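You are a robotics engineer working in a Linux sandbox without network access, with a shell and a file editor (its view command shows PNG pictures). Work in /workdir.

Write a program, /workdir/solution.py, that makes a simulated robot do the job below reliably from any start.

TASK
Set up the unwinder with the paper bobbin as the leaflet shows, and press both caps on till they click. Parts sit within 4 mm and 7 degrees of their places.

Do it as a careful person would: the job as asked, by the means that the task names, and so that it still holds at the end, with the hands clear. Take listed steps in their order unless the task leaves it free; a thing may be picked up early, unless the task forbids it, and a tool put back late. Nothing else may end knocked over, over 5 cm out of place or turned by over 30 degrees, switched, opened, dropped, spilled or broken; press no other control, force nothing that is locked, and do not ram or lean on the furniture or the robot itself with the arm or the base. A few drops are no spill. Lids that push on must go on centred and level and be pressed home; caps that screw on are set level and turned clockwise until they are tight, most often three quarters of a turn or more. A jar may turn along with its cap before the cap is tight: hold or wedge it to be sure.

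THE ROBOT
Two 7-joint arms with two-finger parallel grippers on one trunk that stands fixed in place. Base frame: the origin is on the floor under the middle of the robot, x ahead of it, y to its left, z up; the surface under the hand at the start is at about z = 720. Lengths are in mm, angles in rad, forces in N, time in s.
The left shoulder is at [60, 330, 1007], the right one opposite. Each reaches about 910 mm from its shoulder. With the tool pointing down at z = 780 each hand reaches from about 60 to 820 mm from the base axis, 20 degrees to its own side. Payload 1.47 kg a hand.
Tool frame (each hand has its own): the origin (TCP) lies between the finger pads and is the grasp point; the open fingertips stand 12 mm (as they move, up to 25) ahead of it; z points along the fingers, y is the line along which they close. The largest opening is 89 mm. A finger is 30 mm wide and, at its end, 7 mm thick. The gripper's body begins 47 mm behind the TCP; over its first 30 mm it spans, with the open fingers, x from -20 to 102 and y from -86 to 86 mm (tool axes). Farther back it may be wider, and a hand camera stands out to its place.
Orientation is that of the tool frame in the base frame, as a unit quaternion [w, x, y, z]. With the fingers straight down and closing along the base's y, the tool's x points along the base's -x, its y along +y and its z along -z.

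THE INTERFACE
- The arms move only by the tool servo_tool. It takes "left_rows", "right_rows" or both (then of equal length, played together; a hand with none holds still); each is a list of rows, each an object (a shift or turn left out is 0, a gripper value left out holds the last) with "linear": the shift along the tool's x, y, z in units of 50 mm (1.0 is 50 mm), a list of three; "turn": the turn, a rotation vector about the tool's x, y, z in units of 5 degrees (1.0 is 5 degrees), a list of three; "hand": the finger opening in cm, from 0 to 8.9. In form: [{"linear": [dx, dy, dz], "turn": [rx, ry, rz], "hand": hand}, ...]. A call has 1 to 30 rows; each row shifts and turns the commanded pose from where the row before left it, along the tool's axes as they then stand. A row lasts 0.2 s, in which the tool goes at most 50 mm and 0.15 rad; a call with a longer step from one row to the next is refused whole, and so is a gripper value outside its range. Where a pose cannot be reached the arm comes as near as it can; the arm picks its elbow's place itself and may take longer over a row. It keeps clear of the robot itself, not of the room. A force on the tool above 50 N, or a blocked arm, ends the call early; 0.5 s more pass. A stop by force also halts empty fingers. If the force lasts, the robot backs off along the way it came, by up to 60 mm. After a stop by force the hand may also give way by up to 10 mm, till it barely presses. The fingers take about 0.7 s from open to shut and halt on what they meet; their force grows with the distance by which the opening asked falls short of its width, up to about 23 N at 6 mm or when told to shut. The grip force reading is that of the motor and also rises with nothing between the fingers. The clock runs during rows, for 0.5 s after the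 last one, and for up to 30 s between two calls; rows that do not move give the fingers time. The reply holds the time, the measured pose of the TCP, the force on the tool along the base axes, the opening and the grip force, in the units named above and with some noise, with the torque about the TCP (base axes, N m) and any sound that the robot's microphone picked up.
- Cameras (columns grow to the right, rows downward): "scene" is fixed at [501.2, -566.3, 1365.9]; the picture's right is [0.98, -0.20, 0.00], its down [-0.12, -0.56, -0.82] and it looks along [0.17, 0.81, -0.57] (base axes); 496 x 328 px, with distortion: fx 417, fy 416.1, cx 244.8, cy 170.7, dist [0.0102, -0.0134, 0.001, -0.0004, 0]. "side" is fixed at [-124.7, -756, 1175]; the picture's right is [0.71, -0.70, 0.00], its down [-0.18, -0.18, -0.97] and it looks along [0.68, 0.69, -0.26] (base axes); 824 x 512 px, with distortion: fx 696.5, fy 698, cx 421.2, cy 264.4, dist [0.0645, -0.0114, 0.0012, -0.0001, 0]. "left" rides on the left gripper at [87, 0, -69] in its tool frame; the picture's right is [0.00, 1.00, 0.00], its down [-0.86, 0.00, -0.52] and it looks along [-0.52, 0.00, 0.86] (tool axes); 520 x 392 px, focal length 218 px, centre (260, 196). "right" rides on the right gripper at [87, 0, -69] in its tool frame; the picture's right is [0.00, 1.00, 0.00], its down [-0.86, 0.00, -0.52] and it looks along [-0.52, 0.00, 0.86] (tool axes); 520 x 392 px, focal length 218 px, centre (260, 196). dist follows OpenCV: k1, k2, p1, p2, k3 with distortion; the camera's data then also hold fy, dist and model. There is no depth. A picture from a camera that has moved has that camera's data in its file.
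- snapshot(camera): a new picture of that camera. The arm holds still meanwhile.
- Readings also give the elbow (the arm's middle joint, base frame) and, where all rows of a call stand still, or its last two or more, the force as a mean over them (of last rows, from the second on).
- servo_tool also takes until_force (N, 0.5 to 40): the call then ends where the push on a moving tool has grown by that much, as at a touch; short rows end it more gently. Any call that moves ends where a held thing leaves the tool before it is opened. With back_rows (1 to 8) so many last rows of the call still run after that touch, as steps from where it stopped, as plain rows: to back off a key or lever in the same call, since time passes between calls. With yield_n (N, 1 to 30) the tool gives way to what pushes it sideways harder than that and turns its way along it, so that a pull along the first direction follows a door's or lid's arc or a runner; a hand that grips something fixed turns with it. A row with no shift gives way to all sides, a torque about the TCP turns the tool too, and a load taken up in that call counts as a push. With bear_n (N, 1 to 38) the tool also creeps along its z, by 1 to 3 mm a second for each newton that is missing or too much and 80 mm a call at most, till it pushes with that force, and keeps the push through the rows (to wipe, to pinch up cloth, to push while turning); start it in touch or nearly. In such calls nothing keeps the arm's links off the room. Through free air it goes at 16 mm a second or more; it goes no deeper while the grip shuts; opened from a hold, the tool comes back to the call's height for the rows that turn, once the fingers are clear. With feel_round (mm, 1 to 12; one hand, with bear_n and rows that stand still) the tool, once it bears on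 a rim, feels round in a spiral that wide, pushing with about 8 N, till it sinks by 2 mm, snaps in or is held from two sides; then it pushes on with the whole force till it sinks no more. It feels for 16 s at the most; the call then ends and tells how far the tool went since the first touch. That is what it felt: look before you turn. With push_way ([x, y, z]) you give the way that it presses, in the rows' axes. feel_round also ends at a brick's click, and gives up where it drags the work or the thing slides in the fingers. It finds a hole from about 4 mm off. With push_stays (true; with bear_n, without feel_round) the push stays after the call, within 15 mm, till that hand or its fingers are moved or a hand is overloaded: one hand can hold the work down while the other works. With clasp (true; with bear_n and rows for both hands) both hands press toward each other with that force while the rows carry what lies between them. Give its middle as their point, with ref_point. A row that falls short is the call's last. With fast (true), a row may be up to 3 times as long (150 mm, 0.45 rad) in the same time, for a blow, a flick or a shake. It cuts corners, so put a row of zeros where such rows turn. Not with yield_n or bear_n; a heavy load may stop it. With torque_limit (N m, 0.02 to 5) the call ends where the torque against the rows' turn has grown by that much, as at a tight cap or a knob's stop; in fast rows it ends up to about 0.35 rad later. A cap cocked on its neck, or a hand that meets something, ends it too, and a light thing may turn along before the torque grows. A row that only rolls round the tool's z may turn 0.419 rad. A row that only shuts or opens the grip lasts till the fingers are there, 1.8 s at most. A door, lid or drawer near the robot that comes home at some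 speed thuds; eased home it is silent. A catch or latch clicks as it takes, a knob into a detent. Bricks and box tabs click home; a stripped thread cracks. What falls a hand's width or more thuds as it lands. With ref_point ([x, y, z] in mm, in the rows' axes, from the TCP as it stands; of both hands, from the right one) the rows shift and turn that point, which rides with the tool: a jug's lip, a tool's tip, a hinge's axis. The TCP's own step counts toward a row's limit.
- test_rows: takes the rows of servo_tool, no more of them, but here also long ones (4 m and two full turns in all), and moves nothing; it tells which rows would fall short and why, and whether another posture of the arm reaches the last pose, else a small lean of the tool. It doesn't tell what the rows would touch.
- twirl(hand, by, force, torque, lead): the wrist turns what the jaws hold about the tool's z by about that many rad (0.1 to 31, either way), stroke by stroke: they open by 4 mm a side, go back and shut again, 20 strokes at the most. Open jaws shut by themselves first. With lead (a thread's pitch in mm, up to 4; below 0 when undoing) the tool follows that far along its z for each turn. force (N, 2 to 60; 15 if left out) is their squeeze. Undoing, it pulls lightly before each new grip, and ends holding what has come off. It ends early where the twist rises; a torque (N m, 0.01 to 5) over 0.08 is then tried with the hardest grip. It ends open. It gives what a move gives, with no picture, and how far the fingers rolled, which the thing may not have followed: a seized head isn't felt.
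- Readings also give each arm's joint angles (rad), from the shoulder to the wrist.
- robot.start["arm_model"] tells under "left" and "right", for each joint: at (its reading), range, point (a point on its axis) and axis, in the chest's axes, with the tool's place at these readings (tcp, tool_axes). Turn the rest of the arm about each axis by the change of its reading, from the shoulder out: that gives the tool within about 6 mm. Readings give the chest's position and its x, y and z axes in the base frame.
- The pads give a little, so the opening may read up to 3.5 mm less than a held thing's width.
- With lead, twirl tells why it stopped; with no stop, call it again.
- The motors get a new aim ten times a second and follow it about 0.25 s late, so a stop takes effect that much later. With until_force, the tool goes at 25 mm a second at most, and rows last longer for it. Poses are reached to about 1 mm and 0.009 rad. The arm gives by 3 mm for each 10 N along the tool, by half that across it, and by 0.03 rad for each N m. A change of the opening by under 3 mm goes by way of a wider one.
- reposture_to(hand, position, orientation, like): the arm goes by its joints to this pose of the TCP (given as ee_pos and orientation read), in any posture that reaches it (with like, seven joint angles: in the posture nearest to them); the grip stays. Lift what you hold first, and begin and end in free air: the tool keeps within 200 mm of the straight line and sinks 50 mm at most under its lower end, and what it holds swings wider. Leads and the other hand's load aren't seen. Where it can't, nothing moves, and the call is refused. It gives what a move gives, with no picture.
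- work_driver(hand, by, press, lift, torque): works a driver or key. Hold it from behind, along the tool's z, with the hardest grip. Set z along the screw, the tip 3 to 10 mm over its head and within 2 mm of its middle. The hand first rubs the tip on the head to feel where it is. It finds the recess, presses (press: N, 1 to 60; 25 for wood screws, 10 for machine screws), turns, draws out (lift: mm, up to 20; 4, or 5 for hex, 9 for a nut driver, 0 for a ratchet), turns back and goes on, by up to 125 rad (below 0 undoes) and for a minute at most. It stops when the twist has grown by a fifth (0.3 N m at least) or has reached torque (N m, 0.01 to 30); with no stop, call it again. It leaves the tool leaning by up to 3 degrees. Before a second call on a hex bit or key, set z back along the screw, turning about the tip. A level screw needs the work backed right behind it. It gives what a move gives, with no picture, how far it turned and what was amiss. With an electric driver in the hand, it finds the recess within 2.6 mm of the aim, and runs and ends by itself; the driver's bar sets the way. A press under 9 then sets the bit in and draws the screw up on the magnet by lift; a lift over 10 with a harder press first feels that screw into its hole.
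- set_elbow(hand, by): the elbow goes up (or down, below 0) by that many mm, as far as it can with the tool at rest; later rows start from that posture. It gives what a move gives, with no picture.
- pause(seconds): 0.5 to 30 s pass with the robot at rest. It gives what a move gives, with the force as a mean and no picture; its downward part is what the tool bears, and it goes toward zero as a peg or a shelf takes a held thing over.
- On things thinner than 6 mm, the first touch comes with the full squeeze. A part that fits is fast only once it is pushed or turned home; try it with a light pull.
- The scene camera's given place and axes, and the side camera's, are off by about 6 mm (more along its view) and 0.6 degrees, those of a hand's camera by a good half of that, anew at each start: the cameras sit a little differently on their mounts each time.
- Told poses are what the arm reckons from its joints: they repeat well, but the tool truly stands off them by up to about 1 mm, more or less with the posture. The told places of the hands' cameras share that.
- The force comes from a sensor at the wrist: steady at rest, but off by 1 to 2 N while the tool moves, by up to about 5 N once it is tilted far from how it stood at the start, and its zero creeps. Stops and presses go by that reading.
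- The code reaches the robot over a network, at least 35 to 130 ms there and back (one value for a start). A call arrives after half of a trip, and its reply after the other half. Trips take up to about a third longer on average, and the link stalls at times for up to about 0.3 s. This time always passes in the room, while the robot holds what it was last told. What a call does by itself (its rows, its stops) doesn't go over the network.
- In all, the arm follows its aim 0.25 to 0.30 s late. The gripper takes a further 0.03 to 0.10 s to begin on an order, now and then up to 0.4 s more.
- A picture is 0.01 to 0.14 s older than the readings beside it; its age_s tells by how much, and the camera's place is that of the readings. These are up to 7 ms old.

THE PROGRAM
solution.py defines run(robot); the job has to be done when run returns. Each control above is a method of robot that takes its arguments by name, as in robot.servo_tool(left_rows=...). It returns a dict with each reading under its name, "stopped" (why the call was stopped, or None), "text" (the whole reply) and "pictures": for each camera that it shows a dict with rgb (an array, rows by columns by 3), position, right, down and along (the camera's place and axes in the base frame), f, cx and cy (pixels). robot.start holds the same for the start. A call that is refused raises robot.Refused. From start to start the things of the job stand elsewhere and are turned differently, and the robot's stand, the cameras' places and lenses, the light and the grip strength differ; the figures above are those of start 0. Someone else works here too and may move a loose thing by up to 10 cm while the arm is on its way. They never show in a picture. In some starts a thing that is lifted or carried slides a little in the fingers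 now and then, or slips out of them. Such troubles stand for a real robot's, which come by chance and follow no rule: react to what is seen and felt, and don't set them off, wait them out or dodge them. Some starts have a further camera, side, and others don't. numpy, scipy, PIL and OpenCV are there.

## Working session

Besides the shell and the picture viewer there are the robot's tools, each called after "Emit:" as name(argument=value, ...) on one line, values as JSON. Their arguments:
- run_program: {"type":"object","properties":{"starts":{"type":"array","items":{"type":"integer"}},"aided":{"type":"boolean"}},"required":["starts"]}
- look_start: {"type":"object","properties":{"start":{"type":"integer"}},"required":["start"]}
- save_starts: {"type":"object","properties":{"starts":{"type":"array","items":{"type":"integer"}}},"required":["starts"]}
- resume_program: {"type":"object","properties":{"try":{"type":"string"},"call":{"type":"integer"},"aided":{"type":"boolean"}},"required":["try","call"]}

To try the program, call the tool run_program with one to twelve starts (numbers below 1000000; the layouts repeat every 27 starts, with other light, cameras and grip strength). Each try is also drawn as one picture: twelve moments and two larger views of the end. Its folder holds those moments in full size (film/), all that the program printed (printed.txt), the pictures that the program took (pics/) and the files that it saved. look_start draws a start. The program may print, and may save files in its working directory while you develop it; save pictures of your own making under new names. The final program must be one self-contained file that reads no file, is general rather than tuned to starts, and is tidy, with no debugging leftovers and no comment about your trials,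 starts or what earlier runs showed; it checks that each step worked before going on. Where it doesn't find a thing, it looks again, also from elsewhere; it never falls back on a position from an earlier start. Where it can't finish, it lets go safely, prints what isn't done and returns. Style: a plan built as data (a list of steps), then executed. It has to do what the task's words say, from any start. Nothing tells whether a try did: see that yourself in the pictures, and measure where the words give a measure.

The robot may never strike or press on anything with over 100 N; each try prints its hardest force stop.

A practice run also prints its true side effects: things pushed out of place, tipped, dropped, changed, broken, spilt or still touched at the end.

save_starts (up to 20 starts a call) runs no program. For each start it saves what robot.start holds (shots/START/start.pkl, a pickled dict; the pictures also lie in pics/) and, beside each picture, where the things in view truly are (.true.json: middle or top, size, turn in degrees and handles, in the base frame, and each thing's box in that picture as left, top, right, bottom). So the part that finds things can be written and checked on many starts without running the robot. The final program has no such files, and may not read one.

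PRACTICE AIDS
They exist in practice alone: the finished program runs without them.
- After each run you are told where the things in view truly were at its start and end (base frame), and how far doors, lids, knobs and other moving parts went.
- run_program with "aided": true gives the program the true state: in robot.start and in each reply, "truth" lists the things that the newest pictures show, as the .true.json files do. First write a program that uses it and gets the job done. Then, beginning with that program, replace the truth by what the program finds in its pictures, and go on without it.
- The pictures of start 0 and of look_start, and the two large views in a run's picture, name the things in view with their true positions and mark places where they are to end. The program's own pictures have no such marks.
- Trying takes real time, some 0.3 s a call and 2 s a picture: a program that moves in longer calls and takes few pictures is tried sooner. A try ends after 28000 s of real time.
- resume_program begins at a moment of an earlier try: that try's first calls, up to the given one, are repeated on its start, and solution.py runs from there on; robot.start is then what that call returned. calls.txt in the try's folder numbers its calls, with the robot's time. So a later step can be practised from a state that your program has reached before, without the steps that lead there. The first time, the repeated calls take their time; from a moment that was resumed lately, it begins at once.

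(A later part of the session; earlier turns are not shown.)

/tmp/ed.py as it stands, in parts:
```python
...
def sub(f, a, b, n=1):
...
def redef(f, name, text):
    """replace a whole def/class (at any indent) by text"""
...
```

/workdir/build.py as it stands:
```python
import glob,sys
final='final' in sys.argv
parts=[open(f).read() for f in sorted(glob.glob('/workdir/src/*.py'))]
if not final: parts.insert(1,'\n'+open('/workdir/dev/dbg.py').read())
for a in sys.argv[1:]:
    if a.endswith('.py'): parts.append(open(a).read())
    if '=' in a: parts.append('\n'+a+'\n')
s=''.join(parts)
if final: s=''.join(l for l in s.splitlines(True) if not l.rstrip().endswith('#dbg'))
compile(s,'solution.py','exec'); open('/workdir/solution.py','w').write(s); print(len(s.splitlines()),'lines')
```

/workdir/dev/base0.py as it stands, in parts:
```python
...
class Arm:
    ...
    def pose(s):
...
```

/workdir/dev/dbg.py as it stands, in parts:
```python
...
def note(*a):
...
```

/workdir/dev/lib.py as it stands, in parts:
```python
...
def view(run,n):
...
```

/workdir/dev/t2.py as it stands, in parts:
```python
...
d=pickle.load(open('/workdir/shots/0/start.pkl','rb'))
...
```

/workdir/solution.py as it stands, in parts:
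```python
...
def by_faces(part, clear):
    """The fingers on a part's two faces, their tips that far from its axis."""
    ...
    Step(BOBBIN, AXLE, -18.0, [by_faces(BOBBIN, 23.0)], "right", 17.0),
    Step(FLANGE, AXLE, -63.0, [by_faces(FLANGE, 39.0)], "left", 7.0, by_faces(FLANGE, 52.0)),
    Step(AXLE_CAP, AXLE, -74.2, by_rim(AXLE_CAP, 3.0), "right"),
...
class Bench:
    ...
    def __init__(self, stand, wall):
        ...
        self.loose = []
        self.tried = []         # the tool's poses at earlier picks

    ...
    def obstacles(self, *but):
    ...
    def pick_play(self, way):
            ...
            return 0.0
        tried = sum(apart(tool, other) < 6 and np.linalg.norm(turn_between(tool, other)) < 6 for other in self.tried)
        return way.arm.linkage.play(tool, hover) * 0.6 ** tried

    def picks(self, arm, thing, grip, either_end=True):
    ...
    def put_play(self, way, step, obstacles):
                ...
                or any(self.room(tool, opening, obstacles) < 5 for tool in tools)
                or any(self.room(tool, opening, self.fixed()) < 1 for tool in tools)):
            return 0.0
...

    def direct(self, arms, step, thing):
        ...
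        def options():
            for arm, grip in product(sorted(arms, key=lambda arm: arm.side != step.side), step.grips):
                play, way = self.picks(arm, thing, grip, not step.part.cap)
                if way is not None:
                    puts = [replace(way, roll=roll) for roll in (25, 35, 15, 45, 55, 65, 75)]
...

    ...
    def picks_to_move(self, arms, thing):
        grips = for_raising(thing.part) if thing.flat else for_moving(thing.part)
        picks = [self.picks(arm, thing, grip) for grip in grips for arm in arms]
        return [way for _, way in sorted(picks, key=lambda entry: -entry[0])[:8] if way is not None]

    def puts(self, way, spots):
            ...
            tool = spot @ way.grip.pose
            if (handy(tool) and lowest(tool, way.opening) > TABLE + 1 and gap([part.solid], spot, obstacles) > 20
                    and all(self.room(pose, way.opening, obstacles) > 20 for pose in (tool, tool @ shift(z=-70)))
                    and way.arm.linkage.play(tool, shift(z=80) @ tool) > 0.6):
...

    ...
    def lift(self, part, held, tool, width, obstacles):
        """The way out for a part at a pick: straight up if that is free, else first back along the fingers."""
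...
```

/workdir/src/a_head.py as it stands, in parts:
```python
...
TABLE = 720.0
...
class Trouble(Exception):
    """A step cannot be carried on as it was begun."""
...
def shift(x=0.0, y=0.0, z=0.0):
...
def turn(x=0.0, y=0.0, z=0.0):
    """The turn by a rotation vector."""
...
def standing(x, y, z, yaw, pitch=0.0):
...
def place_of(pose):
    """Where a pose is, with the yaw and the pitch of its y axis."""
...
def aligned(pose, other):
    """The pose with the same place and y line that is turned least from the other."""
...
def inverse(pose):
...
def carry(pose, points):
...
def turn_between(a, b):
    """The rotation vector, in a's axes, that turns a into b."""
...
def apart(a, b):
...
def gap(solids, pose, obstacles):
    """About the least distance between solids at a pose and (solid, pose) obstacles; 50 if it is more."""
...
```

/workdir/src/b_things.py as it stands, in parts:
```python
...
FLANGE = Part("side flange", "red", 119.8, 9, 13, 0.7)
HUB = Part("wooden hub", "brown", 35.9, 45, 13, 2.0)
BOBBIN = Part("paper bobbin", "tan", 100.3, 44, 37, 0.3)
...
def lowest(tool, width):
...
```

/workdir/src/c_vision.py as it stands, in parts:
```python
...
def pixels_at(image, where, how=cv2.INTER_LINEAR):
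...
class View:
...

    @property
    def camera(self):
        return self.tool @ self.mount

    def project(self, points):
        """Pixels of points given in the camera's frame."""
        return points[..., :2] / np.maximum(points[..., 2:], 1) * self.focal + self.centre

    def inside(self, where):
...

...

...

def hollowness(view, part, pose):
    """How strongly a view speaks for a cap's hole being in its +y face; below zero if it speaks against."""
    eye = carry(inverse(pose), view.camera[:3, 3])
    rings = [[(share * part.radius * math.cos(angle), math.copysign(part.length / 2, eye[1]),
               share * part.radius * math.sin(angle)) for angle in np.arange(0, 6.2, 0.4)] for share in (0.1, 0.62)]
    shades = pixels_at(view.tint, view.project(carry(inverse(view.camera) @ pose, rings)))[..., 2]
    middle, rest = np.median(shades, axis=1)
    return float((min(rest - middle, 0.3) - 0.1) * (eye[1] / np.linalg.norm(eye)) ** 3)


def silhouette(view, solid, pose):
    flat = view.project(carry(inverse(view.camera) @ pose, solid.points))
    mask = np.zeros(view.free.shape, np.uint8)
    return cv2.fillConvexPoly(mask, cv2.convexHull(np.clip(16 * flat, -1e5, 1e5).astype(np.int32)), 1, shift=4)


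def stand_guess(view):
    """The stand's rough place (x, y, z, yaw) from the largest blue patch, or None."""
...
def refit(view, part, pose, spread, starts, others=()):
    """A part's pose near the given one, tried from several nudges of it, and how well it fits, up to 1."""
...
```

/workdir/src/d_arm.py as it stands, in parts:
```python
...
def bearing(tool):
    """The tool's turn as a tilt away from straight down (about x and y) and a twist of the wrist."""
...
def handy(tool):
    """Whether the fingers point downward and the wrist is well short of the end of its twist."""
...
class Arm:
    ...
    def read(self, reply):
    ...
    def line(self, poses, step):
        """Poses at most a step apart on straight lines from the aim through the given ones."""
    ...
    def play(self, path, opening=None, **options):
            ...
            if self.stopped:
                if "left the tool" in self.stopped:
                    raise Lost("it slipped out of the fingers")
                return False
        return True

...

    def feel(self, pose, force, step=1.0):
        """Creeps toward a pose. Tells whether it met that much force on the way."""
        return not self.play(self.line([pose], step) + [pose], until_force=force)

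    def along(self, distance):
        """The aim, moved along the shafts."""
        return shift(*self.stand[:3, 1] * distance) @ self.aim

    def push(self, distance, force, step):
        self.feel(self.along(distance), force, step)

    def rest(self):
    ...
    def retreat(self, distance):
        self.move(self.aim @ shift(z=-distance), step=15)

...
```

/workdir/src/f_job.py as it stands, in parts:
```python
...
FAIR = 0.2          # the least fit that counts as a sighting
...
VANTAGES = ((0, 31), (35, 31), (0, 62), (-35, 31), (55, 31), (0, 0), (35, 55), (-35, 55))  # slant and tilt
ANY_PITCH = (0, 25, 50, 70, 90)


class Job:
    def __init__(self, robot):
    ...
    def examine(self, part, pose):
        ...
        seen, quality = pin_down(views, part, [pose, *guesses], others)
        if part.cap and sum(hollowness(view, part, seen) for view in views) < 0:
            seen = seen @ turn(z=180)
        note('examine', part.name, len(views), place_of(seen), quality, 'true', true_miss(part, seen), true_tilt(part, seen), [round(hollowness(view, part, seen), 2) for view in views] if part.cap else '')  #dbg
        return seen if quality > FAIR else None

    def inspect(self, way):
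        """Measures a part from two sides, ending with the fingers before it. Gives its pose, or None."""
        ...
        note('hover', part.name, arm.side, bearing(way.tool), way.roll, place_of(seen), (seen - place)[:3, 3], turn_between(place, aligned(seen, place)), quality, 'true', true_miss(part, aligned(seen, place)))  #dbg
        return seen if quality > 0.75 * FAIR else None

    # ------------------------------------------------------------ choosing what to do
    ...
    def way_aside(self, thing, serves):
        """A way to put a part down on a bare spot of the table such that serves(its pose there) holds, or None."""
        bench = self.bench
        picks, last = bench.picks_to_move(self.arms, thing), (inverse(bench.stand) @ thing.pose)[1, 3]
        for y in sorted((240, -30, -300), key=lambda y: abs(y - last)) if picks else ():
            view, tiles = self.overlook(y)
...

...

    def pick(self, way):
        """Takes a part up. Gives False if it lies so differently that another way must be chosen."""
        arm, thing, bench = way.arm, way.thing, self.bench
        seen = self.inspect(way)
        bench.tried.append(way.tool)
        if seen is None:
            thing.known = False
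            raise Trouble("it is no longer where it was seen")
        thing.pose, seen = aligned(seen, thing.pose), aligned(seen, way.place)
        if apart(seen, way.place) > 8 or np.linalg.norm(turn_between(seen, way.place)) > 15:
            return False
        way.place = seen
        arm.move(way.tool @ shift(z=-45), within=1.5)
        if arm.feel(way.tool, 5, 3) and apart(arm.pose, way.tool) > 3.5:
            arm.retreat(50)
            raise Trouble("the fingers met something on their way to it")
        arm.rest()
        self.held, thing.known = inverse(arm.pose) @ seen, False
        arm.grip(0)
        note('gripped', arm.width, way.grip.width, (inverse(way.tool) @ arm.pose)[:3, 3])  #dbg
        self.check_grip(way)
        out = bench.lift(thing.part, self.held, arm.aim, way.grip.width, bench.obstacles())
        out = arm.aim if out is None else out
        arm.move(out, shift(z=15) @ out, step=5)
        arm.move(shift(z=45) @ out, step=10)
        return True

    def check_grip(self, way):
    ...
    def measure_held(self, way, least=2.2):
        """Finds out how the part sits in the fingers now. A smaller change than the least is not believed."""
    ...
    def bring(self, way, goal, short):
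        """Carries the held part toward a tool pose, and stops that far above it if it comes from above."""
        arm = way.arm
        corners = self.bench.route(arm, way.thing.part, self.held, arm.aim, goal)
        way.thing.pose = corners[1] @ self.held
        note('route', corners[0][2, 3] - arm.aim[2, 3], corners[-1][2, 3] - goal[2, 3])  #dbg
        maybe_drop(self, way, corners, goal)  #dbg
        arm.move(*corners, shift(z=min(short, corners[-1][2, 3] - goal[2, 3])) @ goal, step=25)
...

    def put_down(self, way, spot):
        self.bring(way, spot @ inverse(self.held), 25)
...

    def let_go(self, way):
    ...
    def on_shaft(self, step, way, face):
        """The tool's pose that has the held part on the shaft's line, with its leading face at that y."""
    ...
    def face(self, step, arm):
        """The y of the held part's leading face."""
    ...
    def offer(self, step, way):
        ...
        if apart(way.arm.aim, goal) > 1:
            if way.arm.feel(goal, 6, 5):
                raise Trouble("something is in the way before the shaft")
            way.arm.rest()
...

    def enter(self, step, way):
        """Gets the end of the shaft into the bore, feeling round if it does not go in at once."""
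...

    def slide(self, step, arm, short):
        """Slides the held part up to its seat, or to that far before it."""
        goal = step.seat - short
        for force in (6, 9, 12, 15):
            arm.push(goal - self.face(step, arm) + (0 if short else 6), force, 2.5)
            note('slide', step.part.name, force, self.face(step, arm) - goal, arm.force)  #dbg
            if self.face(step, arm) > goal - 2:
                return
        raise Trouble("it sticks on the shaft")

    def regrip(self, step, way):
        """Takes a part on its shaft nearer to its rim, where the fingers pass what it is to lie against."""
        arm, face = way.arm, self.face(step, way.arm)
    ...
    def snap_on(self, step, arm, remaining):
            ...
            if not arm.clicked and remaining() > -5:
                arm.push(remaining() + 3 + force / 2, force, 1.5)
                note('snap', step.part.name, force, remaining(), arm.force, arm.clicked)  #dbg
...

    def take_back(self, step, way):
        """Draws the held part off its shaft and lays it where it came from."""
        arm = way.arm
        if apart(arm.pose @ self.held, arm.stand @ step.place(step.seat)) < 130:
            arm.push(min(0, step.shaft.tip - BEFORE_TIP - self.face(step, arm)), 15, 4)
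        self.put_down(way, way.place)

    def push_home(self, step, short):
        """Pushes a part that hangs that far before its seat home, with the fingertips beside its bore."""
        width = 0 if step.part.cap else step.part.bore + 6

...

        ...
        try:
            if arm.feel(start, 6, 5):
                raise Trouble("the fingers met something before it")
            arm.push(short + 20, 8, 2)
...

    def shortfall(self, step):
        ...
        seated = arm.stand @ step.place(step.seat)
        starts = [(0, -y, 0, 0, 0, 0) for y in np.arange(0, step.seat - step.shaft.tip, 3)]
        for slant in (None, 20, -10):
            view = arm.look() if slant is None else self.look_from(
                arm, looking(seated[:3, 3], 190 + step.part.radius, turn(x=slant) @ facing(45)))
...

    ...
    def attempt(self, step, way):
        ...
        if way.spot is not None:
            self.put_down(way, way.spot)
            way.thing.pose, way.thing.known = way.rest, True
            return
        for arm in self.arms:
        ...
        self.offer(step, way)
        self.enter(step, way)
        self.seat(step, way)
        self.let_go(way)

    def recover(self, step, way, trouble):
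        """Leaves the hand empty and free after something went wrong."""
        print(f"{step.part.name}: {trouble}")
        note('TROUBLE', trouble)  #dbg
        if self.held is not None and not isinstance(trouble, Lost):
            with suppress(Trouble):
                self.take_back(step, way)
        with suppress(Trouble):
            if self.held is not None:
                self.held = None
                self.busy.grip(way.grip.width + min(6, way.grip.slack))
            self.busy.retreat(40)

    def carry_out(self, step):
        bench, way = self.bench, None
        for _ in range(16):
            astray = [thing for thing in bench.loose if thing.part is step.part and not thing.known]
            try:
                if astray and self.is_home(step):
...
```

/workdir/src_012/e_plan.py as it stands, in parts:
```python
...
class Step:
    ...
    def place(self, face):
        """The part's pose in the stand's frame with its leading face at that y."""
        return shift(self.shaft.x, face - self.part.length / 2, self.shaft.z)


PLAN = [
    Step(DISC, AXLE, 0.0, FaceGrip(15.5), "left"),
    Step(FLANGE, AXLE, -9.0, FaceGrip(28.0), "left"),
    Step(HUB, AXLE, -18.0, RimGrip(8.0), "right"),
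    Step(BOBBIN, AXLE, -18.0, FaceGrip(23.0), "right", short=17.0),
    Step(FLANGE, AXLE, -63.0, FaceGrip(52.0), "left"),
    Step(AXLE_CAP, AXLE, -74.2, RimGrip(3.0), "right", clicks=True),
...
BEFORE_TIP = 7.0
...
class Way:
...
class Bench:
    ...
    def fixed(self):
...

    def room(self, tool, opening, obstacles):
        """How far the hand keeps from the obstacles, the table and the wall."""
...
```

```bash
cd /workdir && cp -r src src_015 && cat > /tmp/e1.py <<'E'
exec(open('/workdir/dev/ed.py').read())
# ---- vision: cap hole
redef('c_vision.py','hollowness','''
def hollowness(view, part, pose):
    """How strongly a view speaks for a cap's hole being in its +y face; below zero if it speaks against."""
    eye = carry(inverse(pose), view.camera[:3, 3])
    rings = [[(r * math.cos(angle), math.copysign(part.length / 2, eye[1]), r * math.sin(angle))
              for angle in np.arange(0, 6.2, 0.4)] for r in part.radius * np.array([0.06, 0.16, 0.26, 0.62])]
    flat = view.project(carry(inverse(view.camera) @ pose, rings))
    *middle, rest = pixels_at(view.tint, flat)[..., 2]
    darker = min(np.percentile(np.median(rest) - np.array(middle), 85), 0.6)
    return float((darker - 0.15) * (eye[1] / np.linalg.norm(eye)) ** 3 * pixels_at(view.free, flat).min())


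def right_way_round(views, part, pose):
    """The pose, turned end for end if the views show that a cap's hole is in its other face."""
    wrong = part.cap and sum(hollowness(view, part, pose) for view in views) < -0.005
    return pose @ turn(z=180) if wrong else pose
''')
# ---- arm
sub('d_arm.py','''                if "left the tool" in self.stopped:
                    raise Lost''','''                if "left the tool" in self.stopped:
                    self.rest()
                    self.aim = self.pose
                    raise Lost''')
redef('d_arm.py','move','''
    def move(self, *poses, step=35.0, opening=None):
        """Goes through free air on straight lines and comes to rest."""
        goal = poses[-1]
        if not self.play(self.line(poses, step) + [goal] * 2, opening):
            raise Trouble(f"the {self.side} arm was {self.stopped}")
        if apart(self.pose, goal) > 2.5: note('not arrived', self.pose[:3, 3] - goal[:3, 3], turn_between(self.pose, goal))  #dbg
        if apart(self.pose, goal) > 8 or np.linalg.norm(turn_between(self.pose, goal)) > 5:
            self.ease_off()
            self.aim = self.pose
            raise Trouble(f"the {self.side} arm did not get where it was sent")

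    def ease_off(self):
        """Takes the aim back to where the hand is, so that it presses on nothing."""
        self.play(self.line([self.pose], 35) + [self.pose])
''')
redef('d_arm.py','feel','''
    def feel(self, pose, force, step=1.0):
        """Creeps toward a pose till it meets that force, and eases off. Gives how far short of the pose it ends.

        The arm is soft: to press with a force, it must aim about 1 mm past the touch for each N.
        """
        if self.play(self.line([pose], step) + [pose], until_force=force) and apart(self.pose, pose) > 2:
            self.ease_off()
        return apart(self.pose, pose)
''')
sub('d_arm.py','''        self.feel(self.along(distance), force, step)''','''        return self.feel(self.along(distance), force, step)''')
sub('d_arm.py','''        self.move(self.aim @ shift(z=-distance), step=15)''','''        self.move(self.aim @ shift(z=-distance), step=10)''')
# ---- plan
sub('e_plan.py','''        return shift(self.shaft.x, face - self.part.length / 2, self.shaft.z)
''','''        return shift(self.shaft.x, face - self.part.length / 2, self.shaft.z)

    @property
    def ledges(self):
        """The y of each edge that the held part has to get over."""
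        if self.part is BOBBIN:
            return [self.seat - HUB.length]
        return [y for y in (self.shaft.tip, self.shaft.step) if y < self.seat - self.short - 4]
''')
sub('e_plan.py','''[by_faces(FLANGE, 39.0)], "left", 7.0, by_faces(FLANGE, 52.0)),''','''[by_faces(FLANGE, 28.0)], "left", 13.5),''')
sub('e_plan.py','''    @property
    def floor(self):''','''    @property
    def ends(self):
        """Its pose with either face leading: first a cap's open face, else the one that looks most toward +y."""
        ends = [standing(*place_of(self.pose @ turn(z=half))) for half in (0, 180)]
        return ends if self.part.cap else sorted(ends, key=lambda pose: -pose[1, 1])

    @property
    def floor(self):''')
sub('e_plan.py','''        self.tried = []         # the tool's poses at earlier picks''','''        self.failed = []        # the ways that ended in trouble''')
sub('e_plan.py','''    def room(self, tool''','''    def is_across(self, arm, tool):
        """Whether a pose is so far over that the other arm may be in the way."""
        return tool[1, 3] < -80 if arm.side == "left" else tool[1, 3] > self.stand[1, 3] + 80

    def room(self, tool''')
sub('e_plan.py','''        tried = sum(apart(tool, other) < 6 and np.linalg.norm(turn_between(tool, other)) < 6 for other in self.tried)
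        return way.arm.linkage.play(tool, hover) * 0.6 ** tried
''','''        failed = [other.tool for other in self.failed if other.arm is way.arm and apart(other.place, way.place) < 10]
        doubts = (self.is_across(way.arm, tool) + max(0, len(failed) - 1)
                  + sum(np.linalg.norm(turn_between(tool, other)) < 4 for other in failed))
        return way.arm.linkage.play(tool, hover) * 0.75 ** doubts
''')
redef('e_plan.py','picks','''
    def picks(self, arm, thing, grip, ends):
        """The best way to pick a part with a grip, with its play."""
        ways = [Way(arm, thing, end @ turn(y=-tilt), grip) for end in ends for tilt in grip.tilts
                if (end[2, 1] < -0.7 if grip.for_flat else not thing.flat)]
        ways.sort(key=lambda way: abs(bearing(way.tool)[2]) if grip.for_flat else 0)
        return choose((self.pick_play(way), way) for way in ways)
''')
sub('e_plan.py','''            for arm, grip in product(sorted(arms, key=lambda arm: arm.side != step.side), step.grips):
                play, way = self.picks(arm, thing, grip, not step.part.cap)
''','''            ends = thing.ends[:1] if step.part.cap else thing.ends
            for end, arm, grip in product(ends, sorted(arms, key=lambda arm: arm.side != step.side), step.grips):
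                play, way = self.picks(arm, thing, grip, [end])
''')
sub('e_plan.py','''self.picks(arm, thing, grip) for grip''','''self.picks(arm, thing, grip, thing.ends) for grip''')
sub('e_plan.py','''            if (handy(tool) and lowest(tool, way.opening) > TABLE + 1 and gap([part.solid], spot, obstacles) > 20
''','''            if (handy(tool) and not self.is_across(way.arm, tool)
                    and lowest(tool, way.opening) > TABLE + 1 and gap([part.solid], spot, obstacles) > 20
''')
# ---- job
sub('f_job.py','''ANY_PITCH = (0, 25, 50, 70, 90)
''','''ANY_PITCH = (0, 25, 50, 70, 90)
AROUND = [(radius * math.sin(angle), 0, radius * math.cos(angle)) for radius, count in ((0, 1), (2.3, 6), (4.6, 10))
          for angle in np.arange(count) * 2 * math.pi / count]      # where a bore is felt for
''')
sub('f_job.py','''        if part.cap and sum(hollowness(view, part, seen) for view in views) < 0:
            seen = seen @ turn(z=180)
''','''        seen = right_way_round(views, part, seen)
''')
sub('f_job.py','''        return seen if quality > 0.75 * FAIR else None
''','''        if part.cap: note('hollow', [round(hollowness(view, part, aligned(seen, way.thing.pose)), 3) for view in views])  #dbg
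        return right_way_round(views, part, aligned(seen, way.thing.pose)) if quality > 0.75 * FAIR else None
''')
redef('f_job.py','pick','''
    def pick(self, way):
        """Takes a part up. Gives False if it lies so differently that another way must be chosen."""
        arm, thing, bench = way.arm, way.thing, self.bench
        expected, seen = thing.pose, self.inspect(way)
        if seen is None:
            thing.known = False
            raise Trouble("it is no longer where it was seen")
        thing.pose = seen
        if apart(seen, expected) > 8 or np.linalg.norm(turn_between(seen, expected)) > 15:
            return False
        way.place = aligned(seen, way.place)
        arm.move(way.tool @ shift(z=-45))
        if arm.feel(way.tool, 5, 3) > 3.5:
            arm.retreat(50)
            raise Trouble("the fingers met something on their way to it")
        arm.rest()
        self.held, thing.known = inverse(arm.pose) @ way.place, False
        arm.grip(0)
        note('gripped', arm.width, way.grip.width, (inverse(way.tool) @ arm.pose)[:3, 3])  #dbg
        self.check_grip(way)
        out = bench.lift(thing.part, self.held, arm.aim, way.grip.width, bench.obstacles())
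        out = arm.aim if out is None else out
        arm.move(out, shift(z=15) @ out, step=5)
        arm.move(shift(z=45) @ out, step=10)
        return True
''')
redef('f_job.py','put_down','''
    def put_down(self, way, spot, rest):
        """Lets the held part go at one pose, from which it comes to rest at the other."""
        self.bring(way, spot @ inverse(self.held), 25)
        self.measure_held(way, 0)
        tool = spot @ inverse(self.held)
        if way.arm.feel(shift(z=10) @ tool, 5, 3) < 3:
            way.arm.feel(shift(z=-6) @ tool, 3, 1.5)
        note('down', (way.arm.pose - tool)[:3, 3], way.arm.force)  #dbg
        way.thing.pose, way.thing.known = rest, True
        self.let_go(way)
''')
sub('f_job.py','''            if way.arm.feel(goal, 6, 5):
''','''            if way.arm.feel(goal, 6, 5) > 4:
''')
redef('f_job.py','enter','''
    def get_over(self, step, way, ledge):
        """Gets the part's bore over an edge of the shaft, feeling round if it does not go at once."""
        arm, held = way.arm, self.held
        for offset in AROUND:
            self.held = held @ shift(*offset)
            arm.move(self.on_shaft(step, way, ledge - 5), step=5)
            for force in (5, 9):
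                arm.push(ledge + 8 - self.face(step, arm), force, 1.5)
                note('enter', ledge, np.array(offset), force, self.face(step, arm) - ledge, arm.force)  #dbg
                if self.face(step, arm) > ledge + 4.5:
                    return
            arm.move(arm.along(ledge - 5 - self.face(step, arm)), step=5)
            self.check_grip(way)
        self.held = held
        raise Trouble("it does not go on to the shaft")
''')
redef('f_job.py','slide','''
    def slide(self, step, arm, short):
        """Slides the held part up to its seat, or to that far before it, or at least till the shaft bears it."""
        goal = step.seat - short
        for force in (6, 9, 12, 15):
            arm.push(goal - self.face(step, arm) + (0 if short else force), force, 2.5)
            note('slide', step.part.name, force, self.face(step, arm) - goal, arm.force)  #dbg
            if self.face(step, arm) > goal - 2:
                return
        if self.face(step, arm) - step.part.length / 2 < step.shaft.tip + 3:
            raise Trouble("it sticks on the shaft")
''')
sub('f_job.py','''        arm = way.arm
        if step.part.cap:
            self.snap_on''','''        arm = way.arm
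        for ledge in step.ledges:
            self.get_over(step, way, ledge)
        if step.part.cap:
            self.snap_on''')
sub('f_job.py','''remaining() + 3 + force / 2, force''','''remaining() + force, force''')
redef('f_job.py','take_back','''
    def take_back(self, step, way):
        """Draws the held part off its shaft and lays it where it came from."""
        arm = way.arm
        x, y, z = (inverse(arm.stand @ step.place(step.shaft.tip - BEFORE_TIP)) @ arm.pose @ self.held)[:3, 3]
        if math.hypot(x, z) < 15 and y > 0 and arm.push(-y, 15, 4) > 4:
            raise Trouble("it sticks on the shaft")
        self.put_down(way, way.place, way.place)
''')
sub('f_job.py','''            if arm.feel(start, 6, 5):
''','''            if arm.feel(start, 6, 5) > 4:
''')
sub('f_job.py','''        starts = [(0, -y, 0, 0, 0, 0) for y in np.arange(0, step.seat - step.shaft.tip, 3)]
        for slant in (None, 20, -10):
''','''        for slant, tips in ((None, [0]), (20, [0, -14, 14]), (-10, [0, -14, 14])):
            starts = [(0, -y, 0, tip, 0, 0) for y in np.arange(0, step.seat - step.shaft.tip, 3) for tip in tips]
''')
sub('f_job.py','''            self.put_down(way, way.spot)
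            way.thing.pose, way.thing.known = way.rest, True
''','''            self.put_down(way, way.spot, way.rest)
''')
sub('f_job.py','''        self.enter(step, way)
''','')
redef('f_job.py','recover','''
    def recover(self, step, way, trouble):
        """Leaves the hand empty and free after something went wrong."""
        print(f"{step.part.name}: {trouble}")
        note('TROUBLE', trouble)  #dbg
        arm = self.busy
        if way is not None:
            self.bench.failed.append(way)
        with suppress(Trouble):
            if self.held is not None and arm.width > 2 and apart(arm.pose, way.tool) > 10:
                self.take_back(step, way)
        with suppress(Trouble):
            if self.held is not None and arm.width > 2:
                arm.grip(arm.width + min(6, way.grip.slack))
        self.held = None
        with suppress(Trouble):
            arm.retreat(40)
''')
sub('f_job.py','''        bench, way = self.bench, None
        for _ in range(16):
            astray = [''','''        bench = self.bench
        for _ in range(16):
            way, astray = None, [''')
E
python3 /tmp/e1.py && python3 build.py && grep -n "Lost" src/*.py && time python3 dev/t2.py
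```

```text
1711 lines
src/a_head.py:26:class Lost(Trouble):
src/d_arm.py:131:                    raise Lost("it slipped out of the fingers")
src/f_job.py:221:            raise Lost("it is not between the fingers")
 0 155 l-12,-21, -29/25 1.0|l-12,-21, -29/25 1.0|NONE             |r  5,-24,  11/25 1.0|NONE             |r  0,  0, -77/25 1.0|l  0,  0,-119/25 1.0|r  0,  0, -78/25 1.0 7.8
 1 155 l  3,-24,   7/25 1.0|l  3,-24,   7/25 1.0|r  0,  0, -82/35 1.0|r  3,-24,   7/25 1.0|NONE             |r  0,  0, -82/25 1.0|l  0,  0, -82/25 1.0|r  0,  0, -82/25 1.0 2.3
 2 105 l-11,-22, -28/25 1.0|l-11,-22, -28/25 1.0|r  0,  0, -84/25 1.0|r  2,-24,   6/25 1.0|NONE             |r  4,  0, -83/25 1.0|l  0,  0,-118/25 1.0|r  0,  0, -84/25 1.0 2.4
 3  55 l -1,-14,  -7/25 1.0|l -3,-24,  -7/25 1.0|r  0,  0, -83/25 1.0|r  3,-24,   6/25 1.0|NONE             |r  0, -7, -83/25 1.0|l  0,  0, -97/25 1.0|r  0,  0, -83/25 1.0 3.7
 4 205 l  0,-14,   0/25 1.0|l  0,-25,   0/25 1.0|r  1, -7, -78/45 1.0|r  7,-34,  11/35 1.0|NONE             |r  3,-14, -77/35 1.0|l  0,  0, -90/35 1.0|r  4,  1, -77/25 1.0 6.2
 5  55 l -3,-14, -12/25 1.0|l -5,-24, -12/25 1.0|r  0,  0,-102/25 1.0|r -5,-24, -12/25 1.0|NONE             |r  0,  0,-101/25 1.0|l  0,  0,-102/25 1.0|r  0,  0,-102/25 1.0 2.5
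 6  55 l  4,-24,   9/25 1.0|l  4,-24,   9/25 1.0|r  0,  0, -90/25 1.0|r  0,-25,   0/25 1.0|NONE             |r  0,  0, -90/25 1.0|l  0,  0, -80/25 1.0|r  0,  0, -90/25 1.0 2.6
 7 105 l  1,-14,   3/25 1.0|l  1,-24,   3/25 1.0|r  0,  0,-102/25 1.0|r -5,-24, -12/25 1.0|NONE             |r  0,  0,-102/25 1.0|l  0,  0, -86/25 1.0|r  0,  0,-102/25 1.0 3.4
 8 105 l  1,-14,   6/25 1.0|l  2,-24,   6/25 1.0|r  0,  0,-124/25 1.0|r-13,-20, -34/25 1.0|NONE             |r  0,  0,-123/25 1.0|l  0,  0, -84/25 1.0|r  0,  0,-124/25 1.0 2.6
 9  55 l 10,-22,  24/25 1.0|l 10,-22,  24/25 1.0|r  0,  0, -91/25 1.0|r  0,-24,  -1/25 1.0|NONE             |r  0,  0, -91/25 1.0|l  0,  0, -65/25 1.0|r  0,  0, -91/25 1.0 2.4
10  55 l -3,-14, -14/25 1.0|l -6,-24, -14/25 1.0|r  0,  0,-111/25 1.0|r -8,-23, -21/25 1.0|NONE             |r  0,  0,-110/25 1.0|l  0,  0,-105/25 1.0|r  0,  0,-110/25 1.0 3.0
11 205 l -8,-23, -20/25 1.0|l -8,-23, -20/25 1.0|r  0,  0, -82/45 1.0|r  3,-24,   7/35 1.0|NONE             |r  0,  0, -82/35 1.0|l  0,  0,-110/35 1.0|r  0,  0, -82/25 1.0 3.1
12  55 l-13,-20, -34/25 1.0|l-13,-20, -34/25 1.0|r  0,  0, -97/25 1.0|r -3,-24,  -7/25 1.0|NONE             |r  0,  0, -97/25 1.0|l  0,  0,-124/25 1.0|r  0,  0, -97/25 1.0 2.2
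13 105 l  1,-14,   4/25 1.0|l  2,-24,   4/25 1.0|r  0,  0,-102/25 1.0|r -5,-24, -12/25 1.0|NONE             |r  0,  0,-101/25 1.0|l  0,  0, -85/25 1.0|r  0,  0,-101/25 1.0 2.7
14 255 l  0,-25,   0/25 1.0|l  0,-25,   0/25 1.0|r  9,  0, -87/45 1.0|r  1,-24,   2/45 1.0|NONE             |r  0,  0, -86/45 1.0|l  0,  0, -90/35 1.0|r  0,  0, -86/25 1.0 3.8
15 105 l  0,-14,   0/25 1.0|l  0,-25,   0/25 1.0|r  0,  0, -68/25 1.0|r  9,-23,  22/25 1.0|NONE             |r  0,  0, -67/25 1.0|l  0,  0, -90/25 1.0|r  0,  0, -68/25 1.0 2.4
16  55 l-10,-22, -24/25 1.0|l-10,-22, -24/25 1.0|r  0,  0,-109/25 1.0|r -8,-23, -19/25 1.0|NONE             |r  0,  0,-108/25 1.0|l  0,  0,-114/25 1.0|r  0,  0,-109/25 1.0 2.4
17 155 l-10,-22, -24/25 1.0|l-10,-22, -24/25 1.0|r  0,  0, -59/35 1.0|r 12,-21,  30/25 1.0|NONE             |r  0,  0, -59/25 1.0|l  0,  0,-114/25 1.0|r  0,  0, -59/25 1.0 2.3
18 105 l  1,-14,   4/25 1.0|l  2,-24,   4/25 1.0|r  0,  0, -84/25 1.0|r  2,-24,   6/25 1.0|NONE             |r  0,  0, -83/25 1.0|l  0,  0, -85/25 1.0|r  0,  0, -84/25 1.0 2.4
19 205 l  0,-24,   0/25 1.0|l  0,-24,   0/25 1.0|r  0,  0,-114/45 1.0|r-10,-22, -24/35 1.0|NONE             |r  0,  0,-114/35 1.0|l  0,  0, -89/35 1.0|r  0,  0,-114/25 1.0 2.9
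20 205 l  0,-14,   1/25 1.0|l  0,-24,   1/25 1.0|r  0,  0,-111/45 1.0|r -8,-23, -21/35 1.0|NONE             |r  0,  0,-110/35 1.0|l  0,  0, -88/35 1.0|r  0,  0,-111/25 1.0 2.7
21  55 l  0,-14,  -2/25 1.0|l  0,-24,  -2/25 1.0|r  0,  0,-112/25 1.0|r -9,-23, -22/25 1.0|NONE             |r  0,  0,-111/25 1.0|l  0,  0, -92/25 1.0|r  0,  0,-111/25 1.0 2.4
22 205 l  0,-14,  -3/25 1.0|l -1,-24,  -3/25 1.0|r  4,  0, -87/35 1.0|r  1,-34,   2/35 1.0|NONE             |r  0, -7, -86/35 1.0|l  0,  0, -93/35 1.0|r  0,  0, -87/25 1.0 3.2
23 205 l 10,-22,  26/25 1.0|l 10,-22,  26/25 1.0|r  0,  0,-103/45 1.0|r -5,-24, -13/35 1.0|NONE             |r  0,  0,-103/35 1.0|l  0,  0, -64/35 1.0|r  0,  0,-103/25 1.0 2.6
24  55 l  3,-14,  13/25 1.0|l  5,-24,  13/25 1.0|NONE             |r  8,-23,  19/25 1.0|NONE             |r  0,  0, -70/25 1.0|l  0,  0, -77/25 1.0|r  0,  0, -71/25 1.0 11.2
25 205 l-12,-21, -31/25 1.0|l-12,-21, -31/25 1.0|r 14, -4,-108/25 1.0|r-13,-42, -18/35 1.0|NONE             |r  9, -2,-107/25 1.0|l  0,  0,-121/35 1.0|r  0,  0,-108/25 1.0 4.6
26 105 l  1,-24,   3/25 1.0|l  1,-24,   3/25 1.0|r  0,  0, -88/25 1.0|r  0,-24,   1/25 1.0|NONE             |r  0,  0, -88/25 1.0|l  0,  0, -86/25 1.0|r  0,  0, -88/25 1.0 2.5
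real	0m56.164s
user	1m20.487s
sys	0m0.352s
```

```bash
cd /workdir && python3 - <<'E'
exec(open('/workdir/dev/ed.py').read())
sub('e_plan.py','"left", 13.5),','"left", 14.0),')
sub('e_plan.py','self.room(tool, opening, self.fixed()) < 1 for','self.room(tool, opening - 1.5, self.fixed()) < 1 for')
E
python3 dev/t2.py | cut -c1-7,80-98 | tr '\n' ' '; python3 dev/t6.py
cat > /tmp/t8.py <<'E'
exec(open('/workdir/dev/lib.py').read())
step=PLAN[4]
for n in (37,38,39):
    v=view('015_start3',n); st=v.d['stand']; b=Bench(st,600); b.mounted=PLAN[:4]
    seated=st@step.place(step.seat); t=time.time()
    starts=[(0,-y,0,tip,0,0) for y in np.arange(0,step.seat-step.shaft.tip,3) for tip in (0,-14,14)]
    seen,q=refit(v,step.part,seated,(0.5,5,0.5,2,0.01,2),starts,b.fixed())
    print(n,(inverse(seated)@seen)[:3,3],turn_between(seated,seen),q,time.time()-t)
    t=v.d['truth']; t=t['things'] if isinstance(t,dict) else t
print([x for x in t if x['name']=='side flange'], seated[:3,3])
E
python3 /tmp/t8.py;  python3 dev/sv.py m1.png 1 3 015_start3 37 38 39
```

```text
 0 155 1/25 1.0|l-12,-21,   1 155    7/25 1.0|l  3,-2  2 105    6/25 1.0|l-11,-2  3  55    6/25 1.0|l -3,-2  4 205   11/35 1.0|l  0,-2  5  55  -12/25 1.0|l -5,-2  6  55    0/25 1.0|l  4,-2  7 105  -12/25 1.0|l  1,-2  8 105  -34/25 1.0|l  2,-2  9  55   -1/25 1.0|l 10,-2 10  55  -21/25 1.0|l -6,-2 11 205    7/35 1.0|l -8,-2 12  55   -7/25 1.0|l-13,-2 13 105  -12/25 1.0|l  2,-2 14 255    2/45 1.0|l  0,-2 15 105   22/25 1.0|l  0,-2 16  55  -19/25 1.0|l-10,-2 17 155   30/25 1.0|l-10,-2 18 105    6/25 1.0|l  2,-2 19 205  -24/35 1.0|l  0,-2 20 205  -21/35 1.0|l  0,-2 21  55  -22/25 1.0|l  0,-2 22 205    2/35 1.0|l -1,-2 23 205  -13/35 1.0|l 10,-2 24  55 9/25 1.0|l  5,-24,  25 205  -18/35 1.0|l-12,-2 26 105    1/25 1.0|l  1,-2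 brake disc (183, 17) 90 0 direct 0 ('left', array([-30., -46., -33.]), 35) 2.1s
brake disc (-30, 103) 90 0 direct 0 ('left', array([-10., -44., -13.]), 55) 0.2s
brake disc (-14, -70) 90 0 direct 0 ('right', array([ -8., -34., -13.]), 25) 1.0s
side flange (132, -155) 90 0 aside 7 ('right', array([ 20., -40.,  27.]), (array([  50., -170.,   60.,  -30.,    0.]), array([  39.,  -22., -120.]))) 6.4s
side flange (112, -53) 90 0 aside 0 None 6.1s
side flange (-3, -180) 79 6 aside 8 ('left', array([  4., -44.,  20.]), (array([ -70., -170.,   60., -150.,    0.]), array([-39., -23., 120.]))) 1.9s
side flange (5, -90) 0 0 direct 0 ('left', array([ -0., -45.,  -0.]), 25) 0.1s
paper bobbin (21, -100) 38 -153 aside 0 None 0.2s
paper bobbin (90, -229) 77 0 aside 8 ('left', array([-18., -45.,  -5.]), (array([-110., -170.,   50., -150.,    0.]), array([-39., -23., 120.]))) 4.8s
paper bobbin (-96, -168) 0 48 direct 0 ('right', array([ 19., -17.,  48.]), 25) 0.1s
paper bobbin (33, -186) 0 -84 direct 0 ('left', array([-35.,  -4., -84.]), 25) 0.8s
wooden hub (-63, -69) 0 -31 aside 0 None 0.6s
wooden hub (0, -50) 0 80 aside 2 ('right', array([49., -9., 80.]), (array([  10., -130.,   18.,   30.,    0.]), array([ 25., -43.,  30.]))) 2.5s
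wooden hub (61, -148) 0 -48 direct 0 ('right', array([  17.,  -19., -138.]), 25) 2.4s
wooden hub (61, -148) 90 0 direct 0 ('right', array([  5., -45.,   7.]), 25) 0.3s
axle cap (9, -97) 90 0 aside 2 None 6.0s
axle cap (-37, -115) -90 0 direct 0 ('right', array([ 34., -29.,  50.]), 25) 0.2s
axle cap (-52, -137) 0 160 aside 8 ('left', array([ -0.,   0., -20.]), (array([ -70., -170.,   15.,   -0.,    0.]), array([-0.,  0., -0.]))) 2.2s
axle cap (-52, -137) 0 90 direct 0 ('right', array([ 8., -0., -0.]), 25) 0.4s
pin cap (-68, -136) 90 0 aside 8 ('left', array([  4., -35.,   7.]), (array([-110.,  130.,   13.,  150.,  -20.]), array([-30.,  17.,  60.]))) 4.4s
pin cap (-44, -155) 0 -130 aside 8 ('left', array([   0.,    0., -130.]), (array([ -70., -170.,   10.,  -30.,    0.]), array([ -0.,   0., -30.]))) 2.6s
guide roller (-171, 242) 0 -62 direct 0 ('left', array([-0., -0., 28.]), 25) 0.1s
guide roller (-49, -151) 0 -25 direct 0 ('left', array([   0.,    0., -115.]), 25) 0.1s
37 [ -0.21 -16.39  -0.09] [16.16  0.   -2.12] 0.6985707481992544 0.7431256771087646
38 [ -0.13 -16.95  -0.09] [16.87  0.   -2.22] 0.5612299267208526 0.8058958053588867
39 [ -0.44 -15.82  -0.51] [15.65 -0.   -2.08] 0.7442508621739689 0.7603473663330078
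[{'name': 'side flange', 'centre': [705.0, -27.0, 823.0], 'size': [118.0, 118.0, 9.0], 'yaw': 125.0, 'tilt': 107, 'foot_top_z': [754.0, 891.0]}, {'name': 'side flange', 'centre': [705.0, 42.0, 825.0], 'size': [118.0, 118.0, 9.0], 'yaw': -144.0, 'tilt': 90, 'foot_top_z': [765.0, 884.0]}] [705.44 -11.02 826.4 ]
```

View /workdir/m1.png

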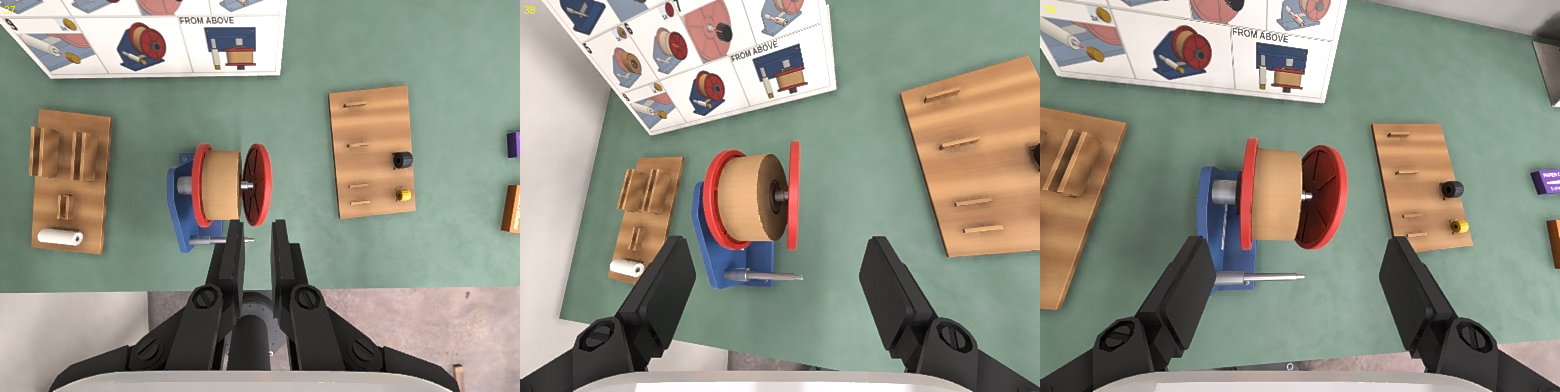

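```bash
cd /workdir && python3 - <<'E'
exec(open('/workdir/dev/ed.py').read())
sub('e_plan.py','"left", 14.0),','"left", 13.0),')
sub('e_plan.py','self.room(tool, opening - 1.5, self.fixed()) < 1 for','self.room(tool, grip.width + 2.5, self.fixed()) < 1 for')
E
python3 dev/t2.py 1 14 25; python3 build.py
```

```text
 1 155 l  3,-24,   7/25 1.0|l  3,-24,   7/25 1.0|r  0,  0, -82/35 1.0|r  3,-24,   7/25 1.0|l  3,-24,   7/25 1.0|r  0,  0, -82/25 1.0|l  0,  0, -82/25 1.0|r  0,  0, -82/25 1.0 2.6
14 255 l  0,-25,   0/25 1.0|l  0,-25,   0/25 1.0|r  9,  0, -87/45 1.0|r  1,-24,   2/45 1.0|l  0,-25,   0/25 1.0|r  0,  0, -86/45 1.0|l  0,  0, -90/35 1.0|r  0,  0, -86/25 1.0 5.2
25 205 l-12,-21, -31/25 1.0|l-12,-21, -31/25 1.0|r 14, -4,-108/25 1.0|r-13,-42, -18/35 1.0|l-12,-21, -31/25 1.0|r  9, -2,-107/25 1.0|l  0,  0,-121/35 1.0|r  0,  0,-108/25 1.0 3.2
1711 lines
```

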